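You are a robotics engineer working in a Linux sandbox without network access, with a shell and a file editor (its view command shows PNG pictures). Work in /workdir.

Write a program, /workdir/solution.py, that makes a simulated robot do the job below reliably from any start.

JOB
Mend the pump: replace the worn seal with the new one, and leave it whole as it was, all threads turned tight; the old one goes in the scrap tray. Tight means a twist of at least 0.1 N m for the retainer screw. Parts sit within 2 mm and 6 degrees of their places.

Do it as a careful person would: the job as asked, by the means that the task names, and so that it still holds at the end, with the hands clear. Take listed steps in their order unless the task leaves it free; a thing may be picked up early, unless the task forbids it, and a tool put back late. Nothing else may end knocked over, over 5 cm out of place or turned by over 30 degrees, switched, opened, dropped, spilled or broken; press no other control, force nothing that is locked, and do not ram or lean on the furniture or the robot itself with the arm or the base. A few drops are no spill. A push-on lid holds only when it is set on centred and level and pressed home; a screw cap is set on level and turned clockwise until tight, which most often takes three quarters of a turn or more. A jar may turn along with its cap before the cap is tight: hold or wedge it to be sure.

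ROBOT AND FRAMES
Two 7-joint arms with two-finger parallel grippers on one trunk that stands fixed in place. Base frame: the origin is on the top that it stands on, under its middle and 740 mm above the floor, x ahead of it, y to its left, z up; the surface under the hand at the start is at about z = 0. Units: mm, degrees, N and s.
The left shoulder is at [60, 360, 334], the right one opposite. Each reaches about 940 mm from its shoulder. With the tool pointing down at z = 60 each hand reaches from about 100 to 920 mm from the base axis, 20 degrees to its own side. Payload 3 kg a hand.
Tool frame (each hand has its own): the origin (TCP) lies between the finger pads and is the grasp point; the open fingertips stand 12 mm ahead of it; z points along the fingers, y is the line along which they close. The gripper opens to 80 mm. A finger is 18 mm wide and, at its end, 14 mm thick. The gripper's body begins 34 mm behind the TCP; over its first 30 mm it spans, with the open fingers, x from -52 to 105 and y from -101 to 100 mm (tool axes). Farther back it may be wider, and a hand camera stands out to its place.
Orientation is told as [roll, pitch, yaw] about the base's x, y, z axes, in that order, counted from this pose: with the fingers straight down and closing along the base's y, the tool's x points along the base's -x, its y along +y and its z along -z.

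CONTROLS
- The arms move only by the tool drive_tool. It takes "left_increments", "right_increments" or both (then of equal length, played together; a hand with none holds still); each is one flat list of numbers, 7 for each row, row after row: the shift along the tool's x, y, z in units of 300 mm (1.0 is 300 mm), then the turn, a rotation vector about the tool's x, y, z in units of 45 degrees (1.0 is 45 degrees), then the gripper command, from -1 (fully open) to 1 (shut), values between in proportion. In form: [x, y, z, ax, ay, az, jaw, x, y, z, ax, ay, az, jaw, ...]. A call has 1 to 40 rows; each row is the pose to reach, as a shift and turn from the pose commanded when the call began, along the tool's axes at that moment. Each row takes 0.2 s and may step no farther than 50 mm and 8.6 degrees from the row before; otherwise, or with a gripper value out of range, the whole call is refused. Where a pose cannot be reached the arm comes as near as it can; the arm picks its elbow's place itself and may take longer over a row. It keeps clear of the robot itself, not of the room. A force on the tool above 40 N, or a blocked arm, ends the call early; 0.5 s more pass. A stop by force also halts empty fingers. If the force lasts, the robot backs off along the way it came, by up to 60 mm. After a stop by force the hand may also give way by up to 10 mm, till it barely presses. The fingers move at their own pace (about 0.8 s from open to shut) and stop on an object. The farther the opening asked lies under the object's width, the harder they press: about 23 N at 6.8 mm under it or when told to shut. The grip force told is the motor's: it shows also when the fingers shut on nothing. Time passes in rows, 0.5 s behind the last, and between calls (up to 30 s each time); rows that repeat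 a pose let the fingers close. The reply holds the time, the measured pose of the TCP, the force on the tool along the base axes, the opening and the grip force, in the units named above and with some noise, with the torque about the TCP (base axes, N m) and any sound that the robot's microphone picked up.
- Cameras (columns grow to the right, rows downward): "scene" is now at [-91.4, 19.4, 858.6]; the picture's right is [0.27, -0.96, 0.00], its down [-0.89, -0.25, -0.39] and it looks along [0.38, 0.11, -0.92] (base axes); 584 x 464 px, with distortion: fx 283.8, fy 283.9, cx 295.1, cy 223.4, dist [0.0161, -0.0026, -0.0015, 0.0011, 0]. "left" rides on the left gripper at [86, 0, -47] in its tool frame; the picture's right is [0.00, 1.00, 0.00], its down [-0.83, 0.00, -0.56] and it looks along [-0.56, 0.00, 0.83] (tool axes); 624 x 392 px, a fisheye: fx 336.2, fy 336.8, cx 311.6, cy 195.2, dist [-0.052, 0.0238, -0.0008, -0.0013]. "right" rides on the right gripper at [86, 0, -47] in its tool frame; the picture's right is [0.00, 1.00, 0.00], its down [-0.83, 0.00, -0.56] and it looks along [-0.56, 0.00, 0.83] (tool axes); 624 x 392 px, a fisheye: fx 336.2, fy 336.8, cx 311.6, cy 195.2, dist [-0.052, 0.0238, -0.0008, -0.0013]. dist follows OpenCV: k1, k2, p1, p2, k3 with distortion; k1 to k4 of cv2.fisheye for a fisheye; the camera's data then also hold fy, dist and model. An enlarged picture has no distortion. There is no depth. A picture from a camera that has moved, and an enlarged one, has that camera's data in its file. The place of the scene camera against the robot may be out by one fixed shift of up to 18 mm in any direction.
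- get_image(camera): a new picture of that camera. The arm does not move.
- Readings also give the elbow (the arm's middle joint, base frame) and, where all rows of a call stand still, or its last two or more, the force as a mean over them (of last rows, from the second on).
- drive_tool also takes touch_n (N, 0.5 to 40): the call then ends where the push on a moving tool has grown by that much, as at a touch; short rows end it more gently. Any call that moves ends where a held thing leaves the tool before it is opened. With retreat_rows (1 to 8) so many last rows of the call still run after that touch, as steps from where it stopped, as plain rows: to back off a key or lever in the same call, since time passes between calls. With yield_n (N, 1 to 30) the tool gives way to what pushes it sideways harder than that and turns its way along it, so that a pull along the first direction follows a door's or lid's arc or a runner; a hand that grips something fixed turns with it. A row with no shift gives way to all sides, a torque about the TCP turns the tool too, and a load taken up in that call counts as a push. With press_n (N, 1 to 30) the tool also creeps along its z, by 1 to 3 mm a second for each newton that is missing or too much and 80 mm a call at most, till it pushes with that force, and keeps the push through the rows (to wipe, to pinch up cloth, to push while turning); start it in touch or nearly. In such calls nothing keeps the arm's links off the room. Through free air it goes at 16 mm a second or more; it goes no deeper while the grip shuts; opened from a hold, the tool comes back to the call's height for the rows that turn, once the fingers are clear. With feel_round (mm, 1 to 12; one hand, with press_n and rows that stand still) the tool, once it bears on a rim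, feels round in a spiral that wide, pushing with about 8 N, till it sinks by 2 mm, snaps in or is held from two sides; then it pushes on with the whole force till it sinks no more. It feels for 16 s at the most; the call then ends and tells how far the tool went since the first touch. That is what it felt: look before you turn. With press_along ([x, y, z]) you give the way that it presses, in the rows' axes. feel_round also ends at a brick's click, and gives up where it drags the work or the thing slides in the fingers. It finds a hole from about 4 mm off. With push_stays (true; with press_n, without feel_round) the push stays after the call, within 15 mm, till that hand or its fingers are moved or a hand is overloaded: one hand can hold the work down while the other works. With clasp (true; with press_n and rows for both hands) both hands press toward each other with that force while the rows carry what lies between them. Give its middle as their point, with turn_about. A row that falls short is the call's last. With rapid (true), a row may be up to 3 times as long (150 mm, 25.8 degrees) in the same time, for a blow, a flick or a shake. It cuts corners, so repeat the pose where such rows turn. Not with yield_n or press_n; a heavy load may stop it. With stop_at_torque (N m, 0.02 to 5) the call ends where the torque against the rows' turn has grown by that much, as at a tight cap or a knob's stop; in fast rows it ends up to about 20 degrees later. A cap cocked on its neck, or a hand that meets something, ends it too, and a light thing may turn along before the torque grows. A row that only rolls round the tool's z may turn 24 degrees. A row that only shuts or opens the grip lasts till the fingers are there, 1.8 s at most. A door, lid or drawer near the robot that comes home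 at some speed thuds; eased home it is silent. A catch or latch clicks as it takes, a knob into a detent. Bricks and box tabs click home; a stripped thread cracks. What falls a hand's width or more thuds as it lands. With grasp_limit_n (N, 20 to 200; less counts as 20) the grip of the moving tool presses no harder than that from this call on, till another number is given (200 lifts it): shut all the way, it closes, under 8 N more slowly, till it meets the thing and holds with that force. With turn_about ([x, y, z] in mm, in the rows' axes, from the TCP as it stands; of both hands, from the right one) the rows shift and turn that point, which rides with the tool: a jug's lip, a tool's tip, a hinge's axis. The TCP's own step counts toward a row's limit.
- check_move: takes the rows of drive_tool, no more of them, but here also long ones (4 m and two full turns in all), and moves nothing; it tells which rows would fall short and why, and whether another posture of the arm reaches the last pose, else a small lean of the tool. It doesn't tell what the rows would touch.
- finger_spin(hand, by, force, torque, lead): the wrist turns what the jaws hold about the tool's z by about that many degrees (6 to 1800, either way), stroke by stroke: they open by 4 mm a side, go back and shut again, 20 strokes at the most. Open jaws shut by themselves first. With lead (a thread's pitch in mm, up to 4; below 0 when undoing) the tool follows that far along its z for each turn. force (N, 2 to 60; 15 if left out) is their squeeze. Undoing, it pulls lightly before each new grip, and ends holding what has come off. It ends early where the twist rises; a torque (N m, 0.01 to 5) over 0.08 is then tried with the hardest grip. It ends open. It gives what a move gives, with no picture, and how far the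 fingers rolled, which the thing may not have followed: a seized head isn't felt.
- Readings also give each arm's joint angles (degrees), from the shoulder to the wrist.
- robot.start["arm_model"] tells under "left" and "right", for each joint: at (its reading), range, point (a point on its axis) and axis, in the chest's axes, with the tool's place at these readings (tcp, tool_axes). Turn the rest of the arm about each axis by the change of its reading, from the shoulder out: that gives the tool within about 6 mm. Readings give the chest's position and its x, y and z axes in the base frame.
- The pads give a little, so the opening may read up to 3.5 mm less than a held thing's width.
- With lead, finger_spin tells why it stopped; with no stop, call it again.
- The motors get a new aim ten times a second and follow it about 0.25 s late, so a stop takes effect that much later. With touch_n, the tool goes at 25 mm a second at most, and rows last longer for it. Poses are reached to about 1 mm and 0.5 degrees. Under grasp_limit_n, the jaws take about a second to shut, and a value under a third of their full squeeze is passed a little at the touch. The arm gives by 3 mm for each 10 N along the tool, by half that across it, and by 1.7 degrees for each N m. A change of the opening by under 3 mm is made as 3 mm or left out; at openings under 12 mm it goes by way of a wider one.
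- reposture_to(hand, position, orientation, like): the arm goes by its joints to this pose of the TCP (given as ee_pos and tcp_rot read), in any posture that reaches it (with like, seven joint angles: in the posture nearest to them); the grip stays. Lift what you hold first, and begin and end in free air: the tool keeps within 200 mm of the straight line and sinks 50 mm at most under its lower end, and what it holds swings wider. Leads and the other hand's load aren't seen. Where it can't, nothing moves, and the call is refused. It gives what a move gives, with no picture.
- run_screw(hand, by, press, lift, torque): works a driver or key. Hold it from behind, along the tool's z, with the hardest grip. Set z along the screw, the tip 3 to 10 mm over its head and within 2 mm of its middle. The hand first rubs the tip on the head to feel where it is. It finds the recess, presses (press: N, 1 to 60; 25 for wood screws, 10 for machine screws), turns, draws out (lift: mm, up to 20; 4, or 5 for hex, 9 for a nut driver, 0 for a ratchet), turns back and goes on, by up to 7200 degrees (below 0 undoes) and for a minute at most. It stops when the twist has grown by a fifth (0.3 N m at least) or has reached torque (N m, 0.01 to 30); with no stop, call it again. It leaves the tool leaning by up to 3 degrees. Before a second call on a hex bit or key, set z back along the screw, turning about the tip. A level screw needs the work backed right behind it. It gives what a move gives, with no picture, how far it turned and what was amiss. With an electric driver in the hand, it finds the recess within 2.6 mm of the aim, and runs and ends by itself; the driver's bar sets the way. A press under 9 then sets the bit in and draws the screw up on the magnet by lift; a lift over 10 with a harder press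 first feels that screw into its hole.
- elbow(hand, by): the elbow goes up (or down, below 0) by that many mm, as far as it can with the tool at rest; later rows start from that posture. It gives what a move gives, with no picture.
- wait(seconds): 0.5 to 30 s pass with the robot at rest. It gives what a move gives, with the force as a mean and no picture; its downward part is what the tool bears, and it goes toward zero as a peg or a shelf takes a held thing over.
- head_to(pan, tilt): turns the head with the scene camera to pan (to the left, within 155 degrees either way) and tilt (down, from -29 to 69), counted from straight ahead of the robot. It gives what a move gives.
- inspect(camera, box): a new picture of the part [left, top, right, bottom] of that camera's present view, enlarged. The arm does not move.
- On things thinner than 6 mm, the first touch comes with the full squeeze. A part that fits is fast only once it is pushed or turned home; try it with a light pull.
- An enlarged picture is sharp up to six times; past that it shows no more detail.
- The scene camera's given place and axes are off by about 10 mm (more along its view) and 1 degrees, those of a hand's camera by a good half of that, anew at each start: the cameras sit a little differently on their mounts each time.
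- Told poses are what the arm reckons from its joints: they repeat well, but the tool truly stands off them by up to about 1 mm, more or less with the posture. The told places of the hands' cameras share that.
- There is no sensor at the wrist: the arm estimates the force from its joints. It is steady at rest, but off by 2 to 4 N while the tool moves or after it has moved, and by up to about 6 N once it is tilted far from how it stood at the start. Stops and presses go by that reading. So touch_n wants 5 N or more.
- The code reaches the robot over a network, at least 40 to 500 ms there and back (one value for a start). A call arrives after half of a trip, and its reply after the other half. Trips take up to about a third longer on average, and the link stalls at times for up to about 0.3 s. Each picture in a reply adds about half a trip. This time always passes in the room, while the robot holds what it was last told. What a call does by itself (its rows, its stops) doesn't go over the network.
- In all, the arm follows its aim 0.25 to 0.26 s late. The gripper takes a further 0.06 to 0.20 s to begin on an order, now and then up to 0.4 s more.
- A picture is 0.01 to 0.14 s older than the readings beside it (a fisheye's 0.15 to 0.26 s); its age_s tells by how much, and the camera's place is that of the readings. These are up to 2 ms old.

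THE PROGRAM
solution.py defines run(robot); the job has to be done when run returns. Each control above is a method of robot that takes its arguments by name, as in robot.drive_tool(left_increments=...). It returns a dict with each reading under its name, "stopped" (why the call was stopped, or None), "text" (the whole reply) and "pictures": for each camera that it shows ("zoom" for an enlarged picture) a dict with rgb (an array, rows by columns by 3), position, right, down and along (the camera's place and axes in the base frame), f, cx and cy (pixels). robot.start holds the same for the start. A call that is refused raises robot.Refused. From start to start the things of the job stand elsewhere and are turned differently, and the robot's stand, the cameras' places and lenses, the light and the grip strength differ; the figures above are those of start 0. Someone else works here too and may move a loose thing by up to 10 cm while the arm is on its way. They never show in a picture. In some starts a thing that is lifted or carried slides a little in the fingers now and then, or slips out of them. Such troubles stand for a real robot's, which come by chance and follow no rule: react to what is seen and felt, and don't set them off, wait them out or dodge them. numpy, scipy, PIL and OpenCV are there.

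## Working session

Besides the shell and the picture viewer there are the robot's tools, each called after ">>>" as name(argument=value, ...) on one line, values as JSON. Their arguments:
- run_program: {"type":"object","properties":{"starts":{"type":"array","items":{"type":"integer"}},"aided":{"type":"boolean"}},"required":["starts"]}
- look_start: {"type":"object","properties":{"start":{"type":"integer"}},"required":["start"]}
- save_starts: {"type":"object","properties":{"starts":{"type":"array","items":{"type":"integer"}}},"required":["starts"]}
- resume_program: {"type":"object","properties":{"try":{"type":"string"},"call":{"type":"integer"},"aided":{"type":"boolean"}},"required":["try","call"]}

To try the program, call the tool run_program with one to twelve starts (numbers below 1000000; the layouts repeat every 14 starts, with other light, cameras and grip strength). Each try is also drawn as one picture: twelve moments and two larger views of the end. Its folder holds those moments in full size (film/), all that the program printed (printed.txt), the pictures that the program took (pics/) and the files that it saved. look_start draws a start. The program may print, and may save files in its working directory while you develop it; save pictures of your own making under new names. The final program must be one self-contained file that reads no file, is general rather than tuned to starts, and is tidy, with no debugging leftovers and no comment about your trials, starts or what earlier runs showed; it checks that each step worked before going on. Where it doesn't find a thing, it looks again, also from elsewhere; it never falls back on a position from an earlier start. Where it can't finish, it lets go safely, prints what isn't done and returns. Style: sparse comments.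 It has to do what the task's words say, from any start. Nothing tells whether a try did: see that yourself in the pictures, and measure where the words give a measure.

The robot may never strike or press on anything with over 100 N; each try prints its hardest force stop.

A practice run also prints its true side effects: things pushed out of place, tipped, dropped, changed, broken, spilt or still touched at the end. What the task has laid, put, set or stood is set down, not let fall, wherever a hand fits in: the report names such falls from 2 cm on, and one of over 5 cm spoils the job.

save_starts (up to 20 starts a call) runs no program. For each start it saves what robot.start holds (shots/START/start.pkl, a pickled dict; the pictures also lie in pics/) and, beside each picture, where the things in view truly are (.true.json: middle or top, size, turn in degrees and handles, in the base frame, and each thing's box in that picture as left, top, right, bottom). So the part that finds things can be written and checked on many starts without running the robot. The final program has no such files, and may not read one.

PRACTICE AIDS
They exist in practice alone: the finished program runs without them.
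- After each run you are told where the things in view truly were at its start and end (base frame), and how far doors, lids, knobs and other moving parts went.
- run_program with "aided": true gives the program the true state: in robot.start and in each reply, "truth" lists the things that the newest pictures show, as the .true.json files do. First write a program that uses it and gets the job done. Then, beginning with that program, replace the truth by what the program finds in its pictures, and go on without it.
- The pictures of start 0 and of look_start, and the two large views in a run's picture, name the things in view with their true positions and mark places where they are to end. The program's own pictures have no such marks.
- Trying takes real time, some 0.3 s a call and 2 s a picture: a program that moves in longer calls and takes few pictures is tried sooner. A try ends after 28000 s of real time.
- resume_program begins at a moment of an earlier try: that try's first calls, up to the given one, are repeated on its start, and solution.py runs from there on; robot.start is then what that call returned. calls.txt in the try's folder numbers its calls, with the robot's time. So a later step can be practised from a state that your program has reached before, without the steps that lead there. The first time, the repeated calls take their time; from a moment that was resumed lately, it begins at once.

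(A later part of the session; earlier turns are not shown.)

View /workdir/pics/m0.png

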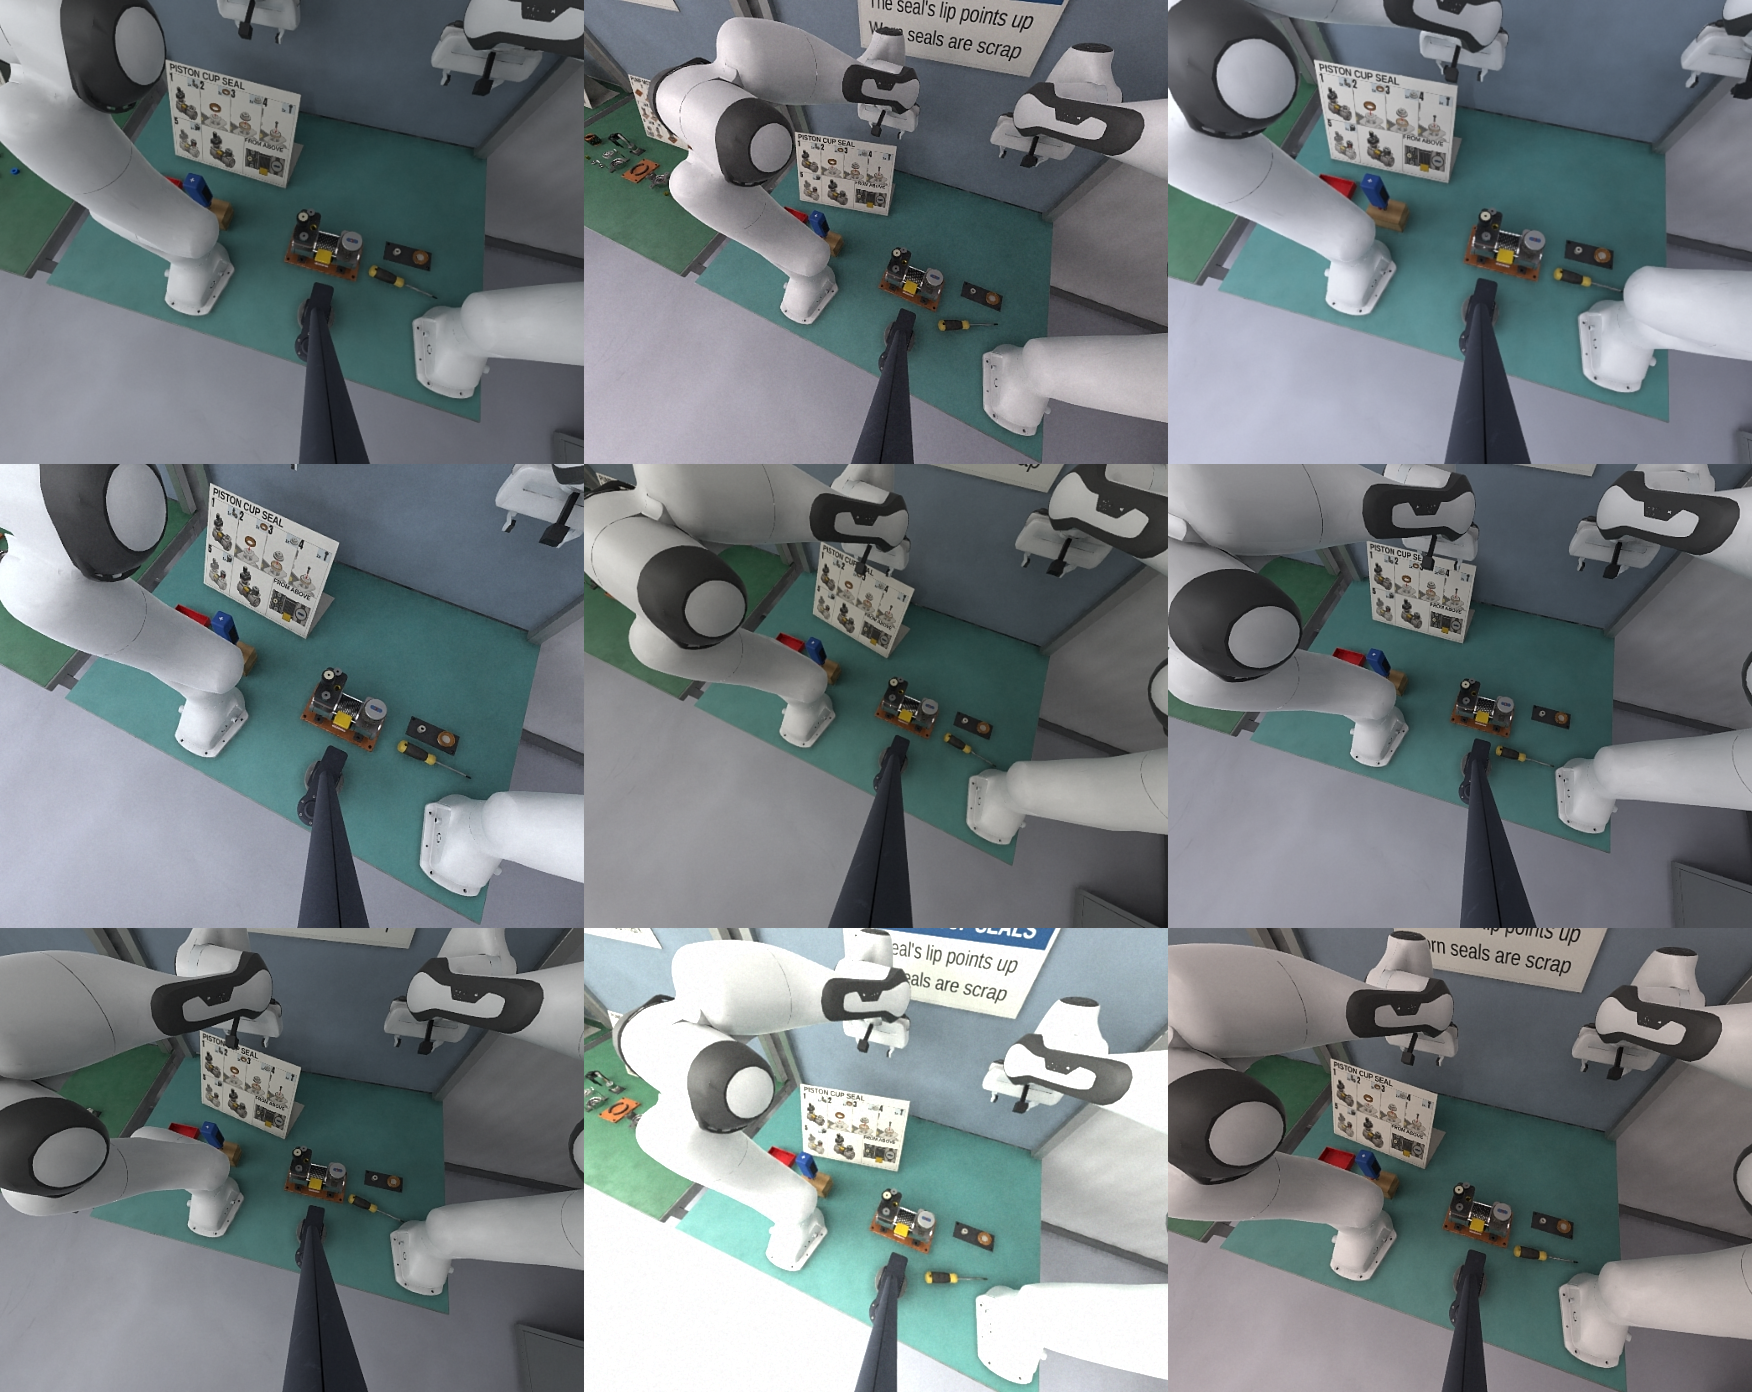

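View /workdir/pics/m1.png

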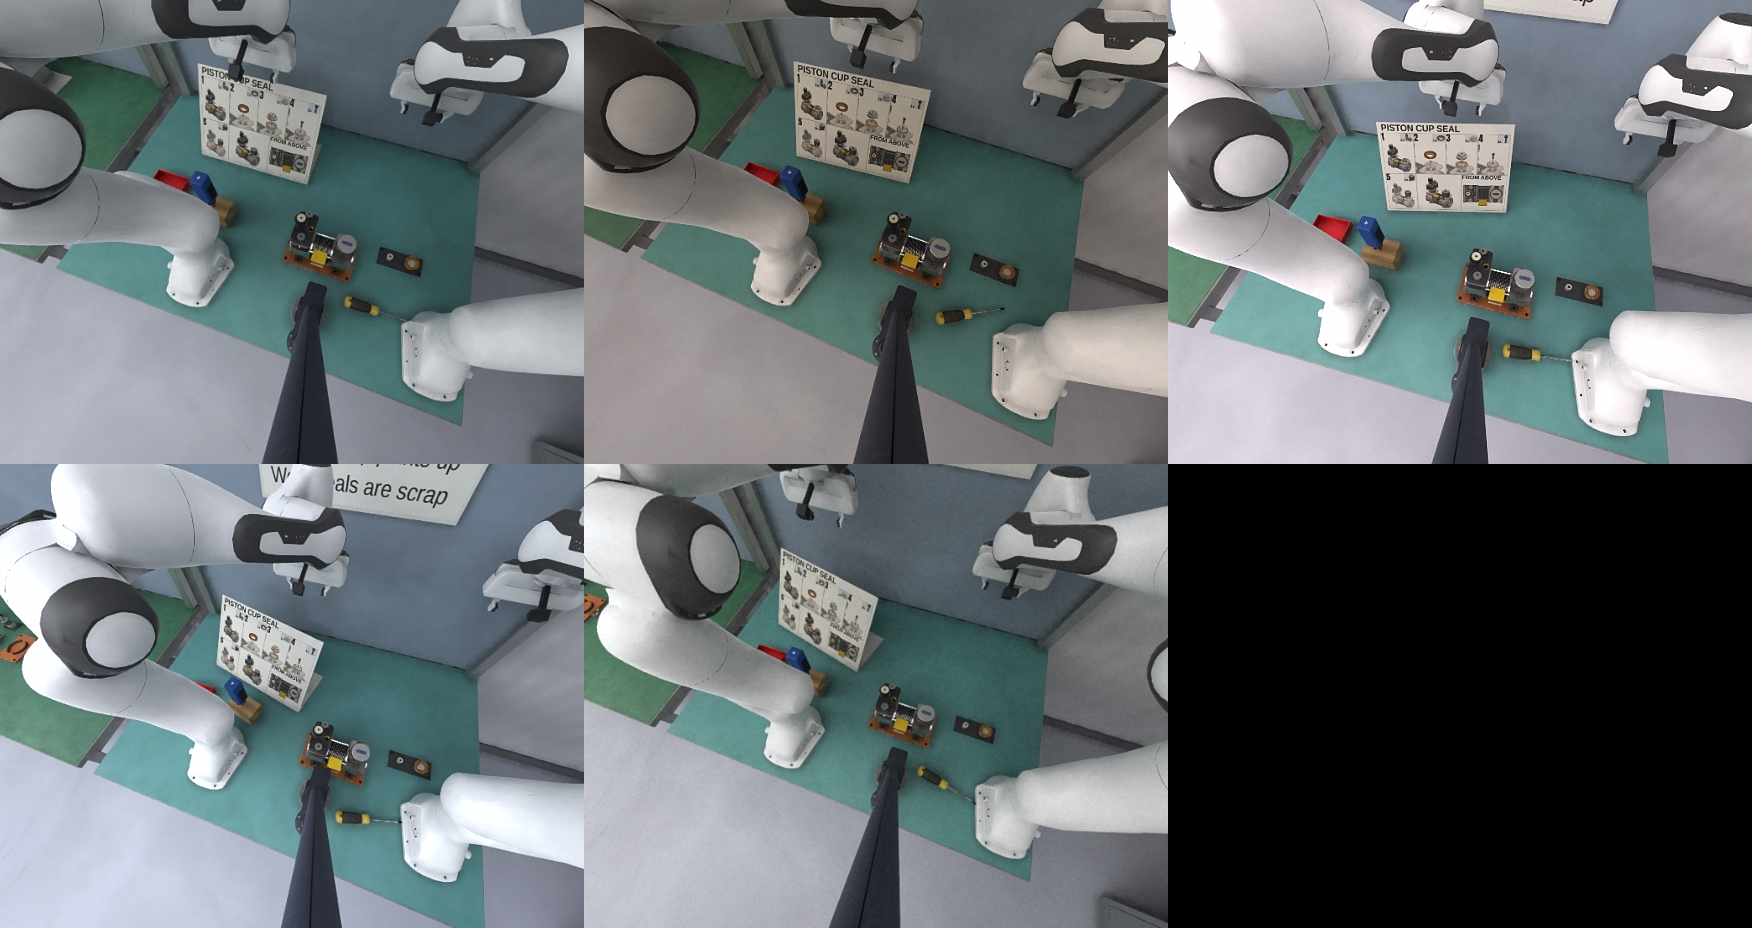

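```bash
cd /workdir && cat > solution.py <<'EOF'
import numpy as np
def run(robot):
    print(robot.start.get("truth"))
    def ins(cam, box):
        r = robot.inspect(camera=cam, box=box)
        print(r["text"]); print({k:(v if k!='rgb' else v.shape) for k,v in r["pictures"]["zoom"].items()})
        for t in r.get("truth",[]): print("  ",t)
    ins("scene",[200,115,355,220])
    ins("scene",[205,120,285,180])
    ins("scene",[275,120,355,180])
    ins("scene",[205,165,285,220])
    ins("scene",[275,165,355,220])
    ins("scene",[280,240,380,325])
    ins("scene",[375,265,445,320])
    ins("scene",[135,200,245,280])
    r=robot.head_to(pan=0,tilt=20)
    print(r["text"])
EOF
```

```text
(no output)
```

>>> run_program(starts=[11], aided=true)

```text
start 11: the program ran to its end; ended at 3 s after 9 calls; force stops 0; side effects: none; picture: runs/003_start11/film.png
truly, at the start (base frame, mm): new seal middle [250.0, -310.0, 20.0], turned -90.0 degrees; finned cylinder middle [190.0, -90.0, 134.0], turned -90.0 degrees; scrap tray top [250.0, 550.0, 4.0], turned -180.0 degrees; cup seal leaflet middle [522.0, 214.0, 133.0], turned -77.0 degrees; electric cross screwdriver middle [211.0, 340.0, 159.0], turned -90.0 degrees; way bar (green end pushed in: it drives in; red: o middle [216.0, 340.0, 108.0], slid to -5.0 (shut -5.0, open 5.0)
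truly, at the end (base frame, mm): new seal middle [250.0, -310.0, 20.0], turned -90.0 degrees; finned cylinder middle [190.0, -90.0, 134.0], turned -90.0 degrees; scrap tray top [250.0, 550.0, 4.0], turned -180.0 degrees; cup seal leaflet middle [522.0, 214.0, 133.0], turned -77.0 degrees; electric cross screwdriver middle [211.0, 340.0, 159.0], turned -90.0 degrees; way bar (green end pushed in: it drives in; red: o middle [216.0, 340.0, 108.0], slid to -5.0 (shut -5.0, open 5.0)
truly, parts that move: way bar (green end pushed in: it drives in; red: o slides from -5 (shut) to 5 (open) mm: -5 at the start, -5 to -5 on the way, -5 at the end
yaw': -90.0, 'tilt': 0, 'foot_top_z': [110.0, 158.0]}
   {'name': 'scrap tray', 'top': [250.0, 550.0, 4.0], 'size': [78.0, 108.0], 'yaw': -180.0}
   {'name': 'cup seal leaflet', 'centre': [522.0, 214.0, 133.0], 'size': [420.0, 193.0, 265.0], 'yaw': -77.0, 'tilt': 0, 'foot_top_z': [0.0, 265.0]}
   {'name': 'electric cross screwdriver', 'centre': [211.0, 340.0, 159.0], 'size': [42.0, 42.0, 134.0], 'yaw': -90.0, 'tilt': 0, 'foot_top_z': [92.0, 226.0]}
   {'name': 'way bar (green end pushed in: it drives in; red: o', 'centre': [216.0, 340.0, 108.0], 'moves': 'slides', 'axis': [-1.0, 0.0, 0.01], 'now': -5.0, 'shut_open': [-5.0, 5.0]}
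5.33 times; it has an f, cx and cy of its own
{'position': array([-81.3,  21.6, 866.5]), 'right': array([ 0.2652, -0.9642,  0.    ]), 'down': array([-0.8428, -0.2318, -0.4858]), 'along': array([ 0.4684,  0.1288, -0.8741]), 'f': 1544.7, 'cx': 850.7, 'cy': 142.3, 'age_s': 0.052, 'rgb': (462, 584, 3)}
   {'name': 'new seal', 'centre': [250.0, -310.0, 20.0], 'size': [43.0, 43.0, 8.0], 'yaw': -90.0, 'tilt': 0, 'foot_top_z': [16.0, 24.0]}
   {'name': 'finned cylinder', 'centre': [190.0, -90.0, 134.0], 'size': [57.0, 86.0, 48.0], 'yaw': -90.0, 'tilt': 0, 'foot_top_z': [110.0, 158.0]}
   {'name': 'scrap tray', 'top': [250.0, 550.0, 4.0], 'size': [78.0, 108.0], 'yaw': -180.0}
   {'name': 'cup seal leaflet', 'centre': [522.0, 214.0, 133.0], 'size': [420.0, 193.0, 265.0], 'yaw': -77.0, 'tilt': 0, 'foot_top_z': [0.0, 265.0]}
   {'name': 'electric cross screwdriver', 'centre': [211.0, 340.0, 159.0], 'size': [42.0, 42.0, 134.0], 'yaw': -90.0, 'tilt': 0, 'foot_top_z': [92.0, 226.0]}
   {'name': 'way bar (green end pushed in: it drives in; red: o', 'centre': [216.0, 340.0, 108.0], 'moves': 'slides', 'axis': [-1.0, 0.0, 0.01], 'now': -5.0, 'shut_open': [-5.0, 5.0]}
clock: 3.3
left_ee_pos: [520.8, 164.3, 376.9]
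left_tcp_rot: [0.0, 0.0, 0.0]
left_contact_force: [-0.1, 0.1, 0.0]
left_ft_torque: [-0.01, 0.0, 0.0]
left_finger_gap: 80.1
left_grasp_force: 0.1
left_joint angles: [17.0, -9.9, 5.7, 123.1, 1.1, 66.8, 22.2]
left_elbow: [83.1, 343.9, 659.1]
right_ee_pos: [554.3, -317.3, 336.8]
right_tcp_rot: [0.0, 0.0, 0.0]
right_contact_force: [0.8, 0.1, -0.2]
right_ft_torque: [0.0, 0.04, -0.05]
right_finger_gap: 80.1
right_grasp_force: 0.0
right_joint angles: [1.2, -8.9, 3.7, 128.1, 0.6, 60.9, 4.5]
right_elbow: [91.8, -354.1, 658.9]
chest position: [-0.1, -0.0, 334.0]
chest axes: [[1.0, 0.0, 0.0], [0.0, 1.0, 0.0], [0.0, 0.0, 1.0]]
head pan, tilt: [0.1, 20.1]
```

```bash
cd /workdir && ls runs/003_start11 runs/003_start11/*/; cat runs/003_start11/calls.txt; cat > mont.py <<'EOF'
import sys
from PIL import Image, ImageDraw
def mont(files,out,cols=3,scale=1.0):
    ims=[Image.open(f).convert('RGB') if isinstance(f,str) else Image.fromarray(f) for f in files]
    if scale!=1: ims=[i.resize((int(i.width*scale),int(i.height*scale)),Image.LANCZOS) for i in ims]
    w=max(i.width for i in ims);h=max(i.height for i in ims)
    cols=min(cols,len(ims))
    rows=(len(ims)+cols-1)//cols
    W=Image.new('RGB',(w*cols,h*rows))
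    d=ImageDraw.Draw(W)
    for k,i in enumerate(ims):
        W.paste(i,(k%cols*w,k//cols*h))
        if isinstance(files[k],str): d.text((k%cols*w+3,k//cols*h+3),files[k].replace('runs/','').replace('/pics',''),fill=(255,255,0))
    W.save(out)
if __name__=='__main__':
    mont(sys.argv[4:],sys.argv[1],int(sys.argv[2]),float(sys.argv[3]))
EOF
python3 mont.py pics/m.png 3 1 runs/003_start11/pics/00[1-9]*.png
```

```text
runs/003_start11:
calls.txt
film
film.png
pics
printed.txt
solution.py

runs/003_start11/film/:
00_0s.png
01_0s.png
02_0s.png
03_0s.png
04_0s.png
05_0s.png
06_3s.png
07_3s.png
08_3s.png
09_3s.png
10_3s.png
11_3s.png

runs/003_start11/pics/:
000_left.json
000_left.png
000_right.json
000_right.png
000_scene.json
000_scene.png
001_zoom.json
001_zoom.png
002_zoom.json
002_zoom.png
003_zoom.json
003_zoom.png
004_zoom.json
004_zoom.png
005_zoom.json
005_zoom.png
006_zoom.json
006_zoom.png
007_zoom.json
007_zoom.png
008_zoom.json
008_zoom.png
1 0.1 s inspect
2 0.3 s inspect
3 0.5 s inspect
4 0.8 s inspect
5 1.0 s inspect
6 1.2 s inspect
7 1.4 s inspect
8 1.6 s inspect
9 3.3 s head_to
```

View /workdir/pics/m.png

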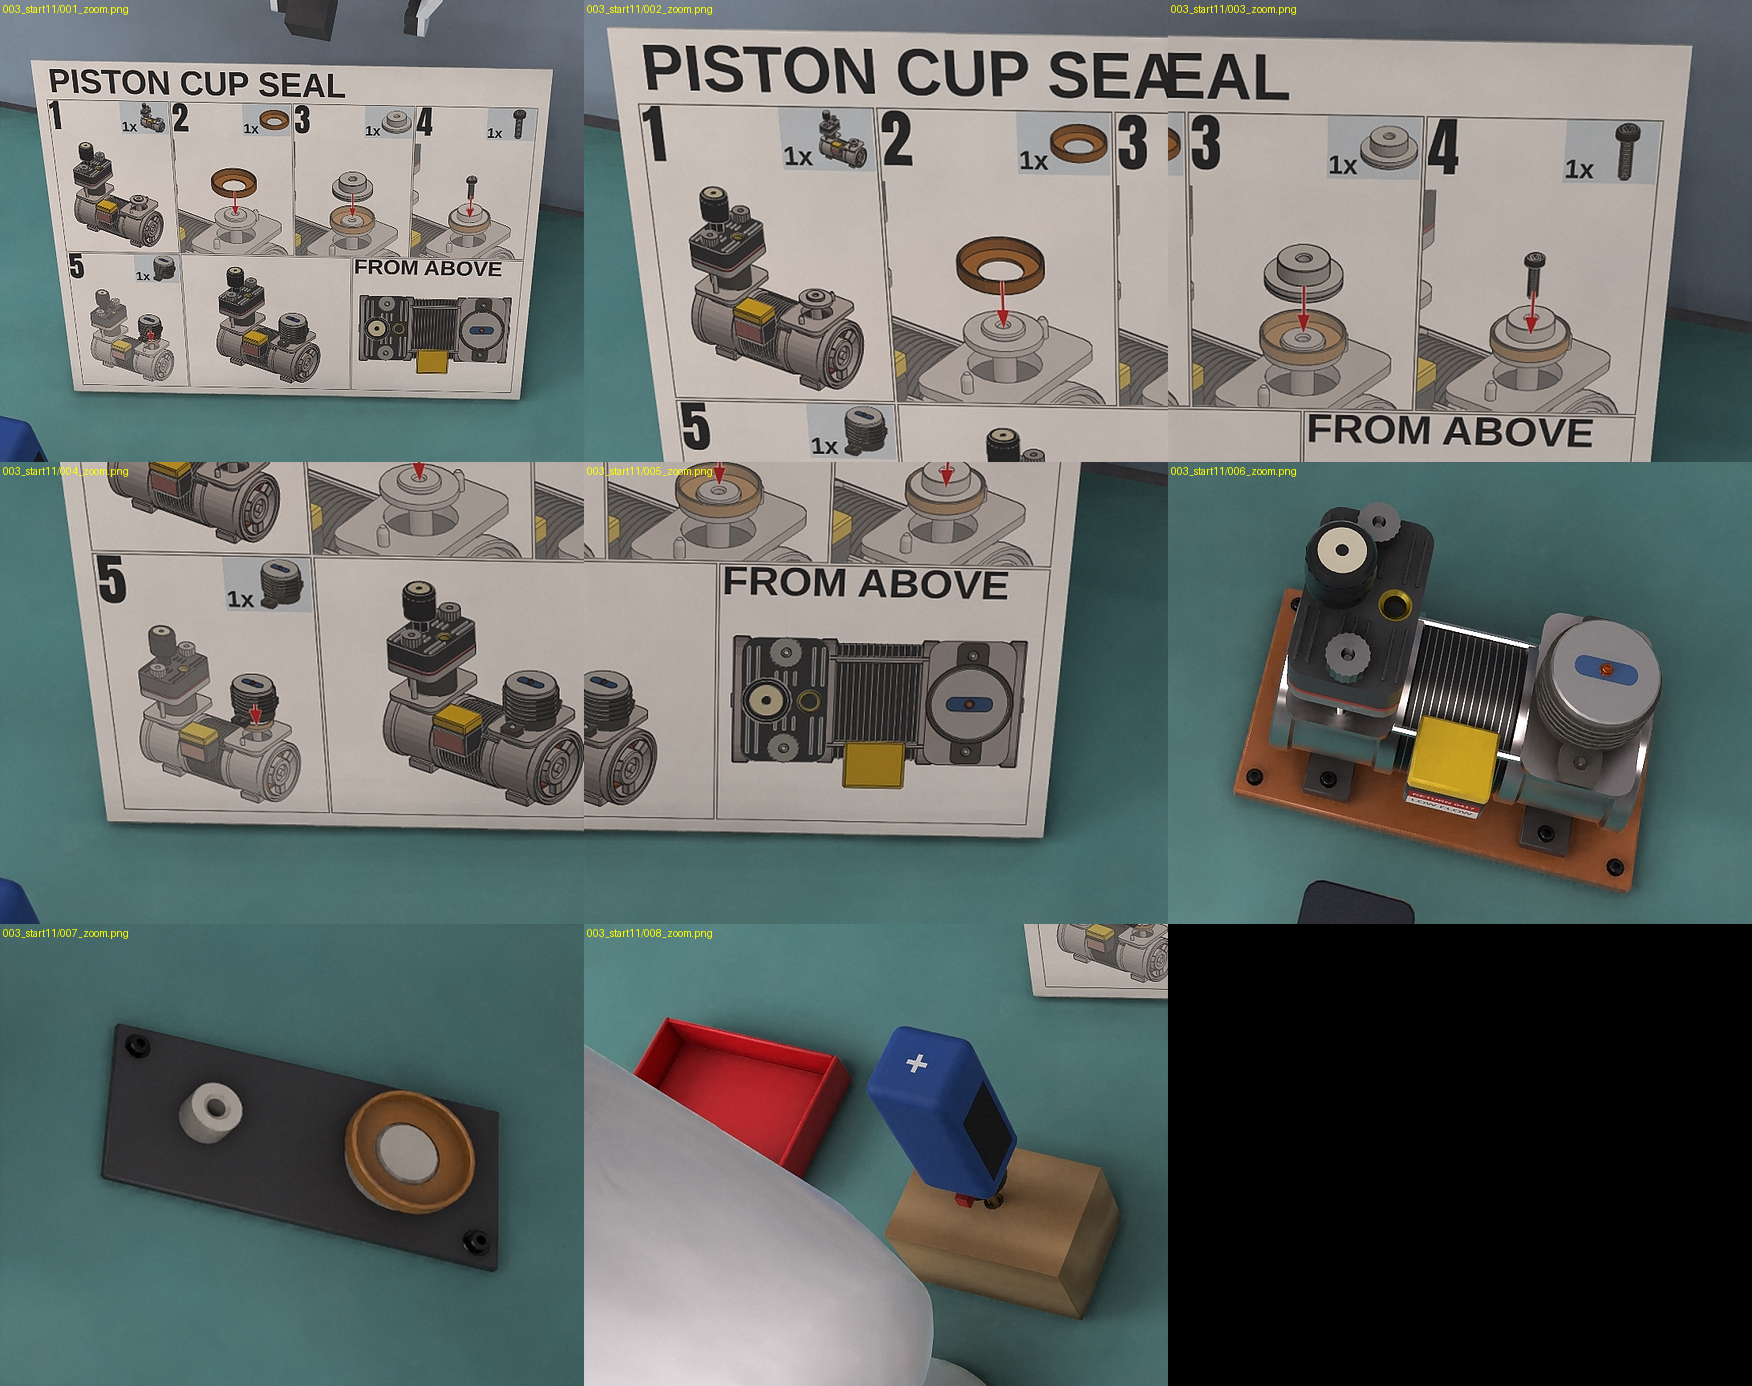

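View /workdir/runs/003_start11/film.png

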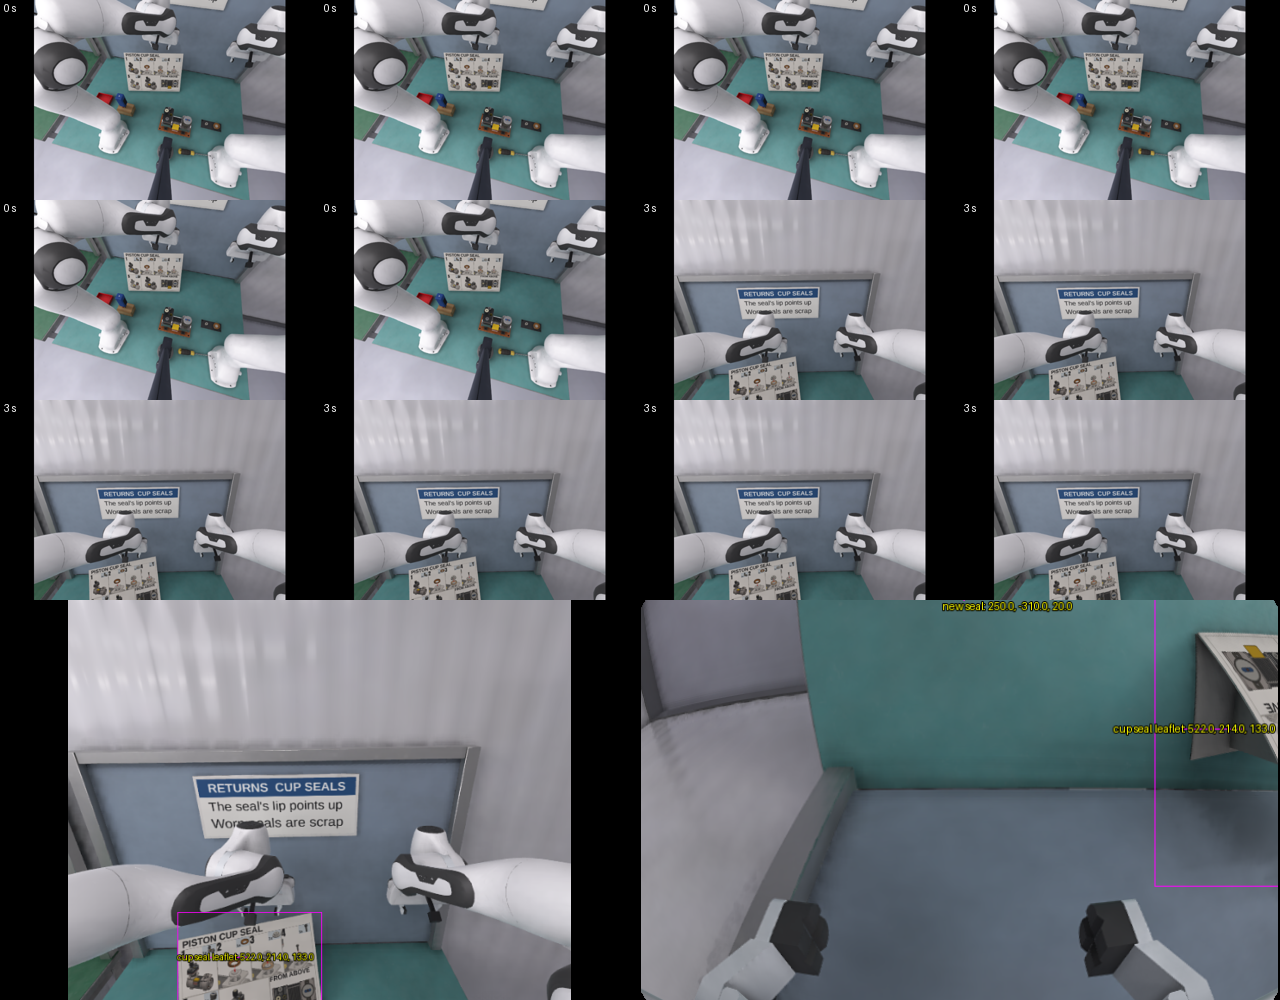

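```bash
mkdir -p /workdir/dev && cd /workdir && cat > dev/lib0.py <<'EOF'
import numpy as np, cv2, pickle
from scipy.spatial.transform import Rotation as Rot
DOWN = np.diag([-1.0, 1.0, -1.0])
def rot(rpy): return Rot.from_euler("xyz", rpy, degrees=True).as_matrix() @ DOWN
def rpy(R): return Rot.from_matrix(R @ DOWN).as_euler("xyz", degrees=True)
def yawR(y): return rot([0,0,y])
class Bot:
    def __init__(s, robot):
        s.r = robot; s.last = robot.start
        s.jaw = {h: (1.0 if s.last[h+"_grasp_force"]>2 else 1-s.last[h+"_finger_gap"]/40) for h in ("left","right")}
        s.n=0
    def call(s, name, show=None, **kw):
        out = getattr(s.r, name)(**kw); s.n+=1
        if "left_ee_pos" in out: s.last = out
        if show: s.show(show, name, out)
        return out
    def show(s, h, tag="", out=None):
        o = out or s.last
        extra=[l for l in o["text"].split("\n") if not l.startswith(("clock","left_","right_","chest","head pan"))]
        print(s.n, tag, h, "t",o["clock"], o[h+"_ee_pos"], o[h+"_tcp_rot"], "F",o[h+"_contact_force"], "T",o[h+"_ft_torque"], "gap",o[h+"_finger_gap"], o[h+"_grasp_force"], "q",[round(x) for x in o[h+"_joint angles"]], o["stopped"], extra, list(o.get("pictures",{})))
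    def pose(s, h): return np.array(s.last[h+"_ee_pos"],float), rot(s.last[h+"_tcp_rot"])
    def rows(s,h,p=None,R=None,gap=None,step=30,astep=7,hold=0):
        p0,R0=s.pose(h)
        p=p0 if p is None else np.array(p,float); R=R0 if R is None else R
        if gap is not None: s.jaw[h]=float(np.clip(1-gap/40,-1,1))
        d=R0.T@(p-p0); w=np.degrees(Rot.from_matrix(R0.T@R).as_rotvec())
        n=int(max(1,np.ceil(np.linalg.norm(d)/step),np.ceil(np.linalg.norm(w)/astep)))
        n=min(n,40-hold)
        rows=[]
        for k in list(range(1,n+1))+[n]*hold: rows+=list(d*k/n/300)+list(w*k/n/45)+[float(np.clip(s.jaw[h],-1,1))]
        return [float(x) for x in rows]
    def move(s,h,p=None,R=None,gap=None,step=30,astep=7,hold=0,quiet=False,**kw):
        return s.call("drive_tool", show=None if quiet else h, **{h+"_increments":s.rows(h,p,R,gap,step,astep,hold)}, **kw)
    def rel(s,h,d,**kw):
        return s.move(h,s.pose(h)[0]+np.array(d,float),**kw)
    def check(s,h,p,R):
        o=s.call("check_move", **{h+"_increments":s.rows(h,p,R)}); print("check",h,p,rpy(R).round(),o["text"]); return o
    def pic(s,cam):
        o=s.call("get_image",camera=cam); s.truth=o.get("truth"); return o["pictures"][cam]
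    def zoom(s,cam,box):
        o=s.call("inspect",camera=cam,box=[int(b) for b in box]); s.truth=o.get("truth"); return o["pictures"]["zoom"]
    def tell(s):
        for t in s.truth or []: print("    ",t)
EOF
cat > dev/e1.py <<'EOF'
def run(robot):
    b=Bot(robot)
    b.move("right",[400,-150,350],yawR(90))
    b.move("right",[190,-40,260],yawR(90))
    b.pic("right"); b.pic("scene"); b.tell()
    b.zoom("right",[160,0,464,190])
    b.move("right",[190,-140,260],yawR(90))
    b.pic("right")
    b.move("right",[280,0,260],yawR(180))
    b.pic("right"); b.zoom("right",[160,80,464,300])
    b.move("right",[350,0,150],rot([0,-45,180]))
    b.pic("right"); b.pic("scene")
    b.move("right",[300,-240,150],yawR(180))
    b.pic("right"); b.zoom("right",[200,30,424,200]); b.tell()
    b.move("right",[300,-200,350],yawR(180))
    for y in (0,90,180):
        b.check("right",[211,390,330],yawR(y))
        b.check("right",[211,390,200],yawR(y))
    for y in (0,90,-90,-179):
        b.check("left",[211,390,330],yawR(y))
        b.check("left",[211,390,200],yawR(y))
        b.check("left",[250,600,20],yawR(y))
        b.check("left",[200,550,20],yawR(y))
        b.check("left",[190,-40,135],yawR(y))
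        b.check("left",[140,-90,135],yawR(y))
EOF
cat dev/lib0.py dev/e1.py > solution.py
```

```text
(no output)
```

>>> run_program(starts=[3], aided=true)

```text
start 3: the program ran to its end; ended at 22 s after 47 calls; force stops 0; side effects: none; picture: runs/004_start3/film.png
truly, at the start (base frame, mm): new seal middle [250.0, -260.0, 20.0], turned -90.0 degrees; finned cylinder middle [190.0, -40.0, 134.0], turned -90.0 degrees; scrap tray top [250.0, 600.0, 4.0], turned -180.0 degrees; cup seal leaflet middle [492.0, 430.0, 133.0], turned -96.0 degrees; electric cross screwdriver middle [211.0, 390.0, 159.0], turned -90.0 degrees; way bar (green end pushed in: it drives in; red: o middle [216.0, 390.0, 108.0], slid to -5.0 (shut -5.0, open 5.0)
truly, at the end (base frame, mm): new seal middle [250.0, -260.0, 20.0], turned -90.0 degrees; finned cylinder middle [190.0, -40.0, 134.0], turned -90.0 degrees; scrap tray top [250.0, 600.0, 4.0], turned -180.0 degrees; cup seal leaflet middle [492.0, 430.0, 133.0], turned -96.0 degrees; cross screwdriver middle [180.0, -251.0, 15.0], turned -89.0 degrees; returned twin pump middle [181.0, 20.0, 120.0], turned -90.0 degrees; electric cross screwdriver middle [211.0, 390.0, 159.0], turned -90.0 degrees; way bar (green end pushed in: it drives in; red: o middle [216.0, 390.0, 108.0], slid to -5.0 (shut -5.0, open 5.0)
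truly, parts that move: way bar (green end pushed in: it drives in; red: o slides from -5 (shut) to 5 (open) mm: -5 at the start, -5 to -5 on the way, -5 at the end; electric cross screwdriver shaft turns from 0 (shut) to 360 (open) degrees: -0 at the start, -0 to -0 on the way, -0 at the end
 is in reach
check left [190, -40, 135] [0. 0. 0.] every row is in reach
check left [140, -90, 135] [0. 0. 0.] every row is in reach
check left [211, 390, 330] [ 0.  0. 90.] every row is in reach
check left [211, 390, 200] [ 0.  0. 90.] left hand would fall short: row 11, 12, 13 (row 11: the arm would meet the robot's body; short by 30.0 mm and 7.0 degrees; no clear posture reaches the last pose from here; it does with the tool turned by [-21.0, 21.0, 0.0] degrees about the base axes)
check left [250, 600, 20] [ 0.  0. 90.] every row is in reach
check left [200, 550, 20] [ 0.  0. 90.] every row is in reach
check left [190, -40, 135] [ 0.  0. 90.] left hand would fall short: row 21 (row 21: the arm would meet the robot's body; short by 6.0 mm and 1.0 degrees; another posture of the arm reaches the last pose)
check left [140, -90, 135] [ 0.  0. 90.] left hand would fall short: row 22, 23 (row 22: the arm would meet the robot's body; short by 28.0 mm and 4.0 degrees; another posture of the arm reaches the last pose)
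check left [211, 390, 330] [  0.   0. -90.] every row is in reach
check left [211, 390, 200] [  0.   0. -90.] left hand would fall short: row 11, 12, 13 (row 11: joint 2, 4 at its end (1 is at the shoulder); short by 22.0 mm and 5.0 degrees; no clear posture reaches the last pose from here; it does with the tool turned by [0.0, 30.0, 0.0] degrees about the base axes)
check left [250, 600, 20] [  0.   0. -90.] every row is in reach
check left [200, 550, 20] [  0.   0. -90.] every row is in reach
check left [190, -40, 135] [  0.   0. -90.] every row is in reach
check left [140, -90, 135] [  0.   0. -90.] every row is in reach
check left [211, 390, 330] [   0.    0. -179.] every row is in reach
check left [211, 390, 200] [   0.    0. -179.] left hand would fall short: row 21, 22, 23, 24, 25, 26 (row 21: joint 2, 4 at its end (1 is at the shoulder); short by 7.0 mm and 3.0 degrees; no clear posture reaches the last pose from here; it does with the tool turned by [-22.0, 21.0, 0.0] degrees about the base axes)
check left [250, 600, 20] [   0.    0. -179.] every row is in reach
check left [200, 550, 20] [   0.    0. -179.] left hand would fall short: row 20, 21, 22, 23, 24, 25, 26 (row 20: joint 4, 7 at its end (1 is at the shoulder); short by 12.0 mm and 4.0 degrees; another posture of the arm reaches the last pose)
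check left [190, -40, 135] [   0.    0. -179.] every row is in reach
check left [140, -90, 135] [   0.    0. -179.] every row is in reach
```

```bash
cd /workdir && head -40 runs/004_start3/printed.txt | cut -c1-330; ls runs/004_start3/pics | grep png; python3 mont.py pics/m.png 3 1 $(ls runs/004_start3/pics/*.png | grep -v 000_)
```

```text
1 drive_tool right t 3.2 [399.7, -150.2, 349.8] [0.0, -0.2, 90.1] F [1.6, -0.3, 0.2] T [0.19, 0.18, 0.04] gap 79.9 0.0 q [30, -27, 2, 143, 1, 64, -59] None ["right joints allow a turn about the tool's z of: [220.0, -200.0]"] []
2 drive_tool right t 5.5 [189.8, -40.3, 260.0] [0.1, 0.4, 89.8] F [0.8, -1.0, 1.7] T [0.17, -0.02, -0.1] gap 79.9 0.1 q [46, -33, 23, 160, 15, 52, -34] None ["right joints allow a turn about the tool's z of: [190.0, -230.0]"] []
     {'name': 'new seal', 'centre': [250.0, -260.0, 20.0], 'size': [43.0, 43.0, 8.0], 'yaw': -90.0, 'tilt': 0, 'foot_top_z': [16.0, 24.0]}
     {'name': 'finned cylinder', 'centre': [190.0, -40.0, 134.0], 'size': [57.0, 86.0, 48.0], 'yaw': -90.0, 'tilt': 0, 'foot_top_z': [110.0, 158.0]}
     {'name': 'scrap tray', 'top': [250.0, 600.0, 4.0], 'size': [78.0, 108.0], 'yaw': -180.0}
     {'name': 'returned twin pump', 'centre': [181.0, 20.0, 120.0], 'size': [188.0, 106.0, 215.0], 'yaw': -90.0, 'tilt': 0, 'foot_top_z': [12.0, 227.0]}
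     {'name': 'cross screwdriver', 'centre': [180.0, -251.0, 15.0], 'size': [204.0, 34.0, 31.0], 'yaw': -89.0, 'tilt': 0, 'foot_top_z': [0.0, 31.0], 'handles': [[179.0, -194.0, 15.0]]}
     {'name': 'cup seal leaflet', 'centre': [492.0, 430.0, 133.0], 'size': [420.0, 193.0, 265.0], 'yaw': -96.0, 'tilt': 0, 'foot_top_z': [0.0, 265.0]}
     {'name': 'electric cross screwdriver', 'centre': [211.0, 390.0, 159.0], 'size': [42.0, 42.0, 134.0], 'yaw': -90.0, 'tilt': 0, 'foot_top_z': [92.0, 226.0]}
     {'name': 'way bar (green end pushed in: it drives in; red: o', 'centre': [216.0, 390.0, 108.0], 'moves': 'slides', 'axis': [-1.0, 0.0, 0.01], 'now': -5.0, 'shut_open': [-5.0, 5.0]}
6 drive_tool right t 7.3 [190.5, -139.1, 259.7] [-0.1, -0.4, 90.2] F [-0.4, 0.6, 1.6] T [-0.2, 0.0, -0.12] gap 79.9 0.1 q [47, -55, 14, 174, 14, 61, -42] None ["right joints allow a turn about the tool's z of: [200.0, -230.0]"] []
8 drive_tool right t 10.6 [280.8, -0.3, 259.7] [0.3, 0.1, -180.0] F [-0.9, -2.1, 1.0] T [0.16, -0.25, -0.06] gap 79.9 0.1 q [60, -16, -1, 148, -1, 48, -121] None ["right joints allow a turn about the tool's z of: [250.0, -90.0]"] []
11 drive_tool right t 12.8 [348.6, -0.5, 149.8] [-0.1, -45.0, -179.8] F [-0.4, 0.3, 2.1] T [0.03, -0.21, -0.11] gap 79.9 0.0 q [51, 22, -11, 119, 31, 80, -158] None ["right joints allow a turn about the tool's z of: [290.0, -50.0]"] []
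14 drive_tool right t 17.2 [299.9, -240.0, 149.8] [0.1, 0.1, 179.8] F [-0.9, -1.2, 1.2] T [0.16, -0.2, 0.09] gap 79.9 0.0 q [-23, -55, 71, 174, 67, 58, -196] None ["right joints allow a turn about the tool's z of: [320.0, -10.0]"] []
     {'name': 'new seal', 'centre': [250.0, -260.0, 20.0], 'size': [43.0, 43.0, 8.0], 'yaw': -90.0, 'tilt': 0, 'foot_top_z': [16.0, 24.0]}
     {'name': 'finned cylinder', 'centre': [190.0, -40.0, 134.0], 'size': [57.0, 86.0, 48.0], 'yaw': -90.0, 'tilt': 0, 'foot_top_z': [110.0, 158.0]}
     {'name': 'scrap tray', 'top': [250.0, 600.0, 4.0], 'size': [78.0, 108.0], 'yaw': -180.0}
     {'name': 'cross screwdriver', 'centre': [180.0, -251.0, 15.0], 'size': [204.0, 34.0, 31.0], 'yaw': -89.0, 'tilt': 0, 'foot_top_z': [0.0, 31.0], 'handles': [[179.0, -194.0, 15.0]]}
     {'name': 'returned twin pump', 'centre': [181.0, 20.0, 120.0], 'size': [188.0, 106.0, 215.0], 'yaw': -90.0, 'tilt': 0, 'foot_top_z': [12.0, 227.0]}
     {'name': 'cup seal leaflet', 'centre': [492.0, 430.0, 133.0], 'size': [420.0, 193.0, 265.0], 'yaw': -96.0, 'tilt': 0, 'foot_top_z': [0.0, 265.0]}
     {'name': 'electric cross screwdriver', 'centre': [211.0, 390.0, 159.0], 'size': [42.0, 42.0, 134.0], 'yaw': -90.0, 'tilt': 0, 'foot_top_z': [92.0, 226.0]}
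     {'name': 'way bar (green end pushed in: it drives in; red: o', 'centre': [216.0, 390.0, 108.0], 'moves': 'slides', 'axis': [-1.0, 0.0, 0.01], 'now': -5.0, 'shut_open': [-5.0, 5.0]}
17 drive_tool right t 19.6 [300.8, -199.6, 350.3] [-0.2, -0.1, -179.8] F [0.0, -2.2, 1.3] T [0.07, -0.08, 0.12] gap 79.9 0.0 q [-22, -70, 42, 155, 39, 89, -186] None ["right joints allow a turn about the tool's z of: [80.0, -120.0]"] []
check right [211, 390, 330] [0. 0. 0.] right hand would fall short: row 16, 17, 18, 19, 20, 21, 22, 23, 24, 25, 26 (row 16: joint 1, 7 at its end (1 is at the shoulder); short by 5.0 mm and 1.0 degrees; another posture of the arm reaches the last pose)
check right [211, 390, 200] [0. 0. 0.] right hand would fall short: row 15, 16, 17, 18, 19, 20, 21, 22, 23, 24, 25, 26 (row 15: joint 1 at its end (1 is at the shoulder); short by 9.0 mm and 3.0 degrees; no clear posture reaches the last pose from here; it does with the tool turned by [21.0, 21.0, 0.0] degrees about the base axe
check right [211, 390, 330] [ 0.  0. 90.] right hand would fall short: row 17, 18, 19, 20 (row 17: the arm would meet the other arm; short by 22.0 mm and 3.0 degrees; no clear posture reaches the last pose from here; it does with the tool turned by [21.0, 21.0, 0.0] degrees about the base axes)
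check right [211, 390, 200] [ 0.  0. 90.] right hand would fall short: row 18, 19, 20, 21 (row 18: the arm would meet the other arm; short by 24.0 mm and 4.0 degrees; no clear posture reaches the last pose from here; it does with the tool turned by [21.0, 21.0, 0.0] degrees about the base axes)
check right [211, 390, 330] [  0.   0. 180.] every row is in reach
check right [211, 390, 200] [  0.   0. 180.] right hand would fall short: row 19, 20, 21 (row 19: the arm would meet the other arm; short by 9.0 mm and 0.0 degrees; no clear posture reaches the last pose from here; it does with the tool turned by [30.0, 0.0, 0.0] degrees about the base axes)
check left [211, 390, 330] [0. 0. 0.] every row is in reach
check left [211, 390, 200] [0. 0. 0.] left hand would fall short: row 10, 11, 12, 13 (row 10: the arm would meet the robot's body; short by 5.0 mm and 0.0 degrees; no clear posture reaches the last pose from here; it does with the tool turned by [-21.0, 21.0, 0.0] degrees about the base axes)
check left [250, 600, 20] [0. 0. 0.] every row is in reach
check left [200, 550, 20] [0. 0. 0.] every row is in reach
check left [190, -40, 135] [0. 0. 0.] every row is in reach
check left [140, -90, 135] [0. 0. 0.] every row is in reach
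check left [211, 390, 330] [ 0.  0. 90.] every row is in reach
check left [211, 390, 200] [ 0.  0. 90.] left hand would fall short: row 11, 12, 13 (row 11: the arm would meet the robot's body; short by 30.0 mm and 7.0 degrees; no clear posture reaches the last pose from here; it does with the tool turned by [-21.0, 21.0, 0.0] degrees about the base axes)
check left [250, 600, 20] [ 0.  0. 90.] every row is in reach
check left [200, 550, 20] [ 0.  0. 90.] every row is in reach
check left [190, -40, 135] [ 0.  0. 90.] left hand would fall short: row 21 (row 21: the arm would meet the robot's body; short by 6.0 mm and 1.0 degrees; another posture of the arm reaches the last pose)
000_left.png
000_right.png
000_scene.png
004_right.png
005_scene.png
006_zoom.png
008_right.png
010_right.png
011_zoom.png
014_right.png
015_scene.png
017_right.png
018_zoom.png
```

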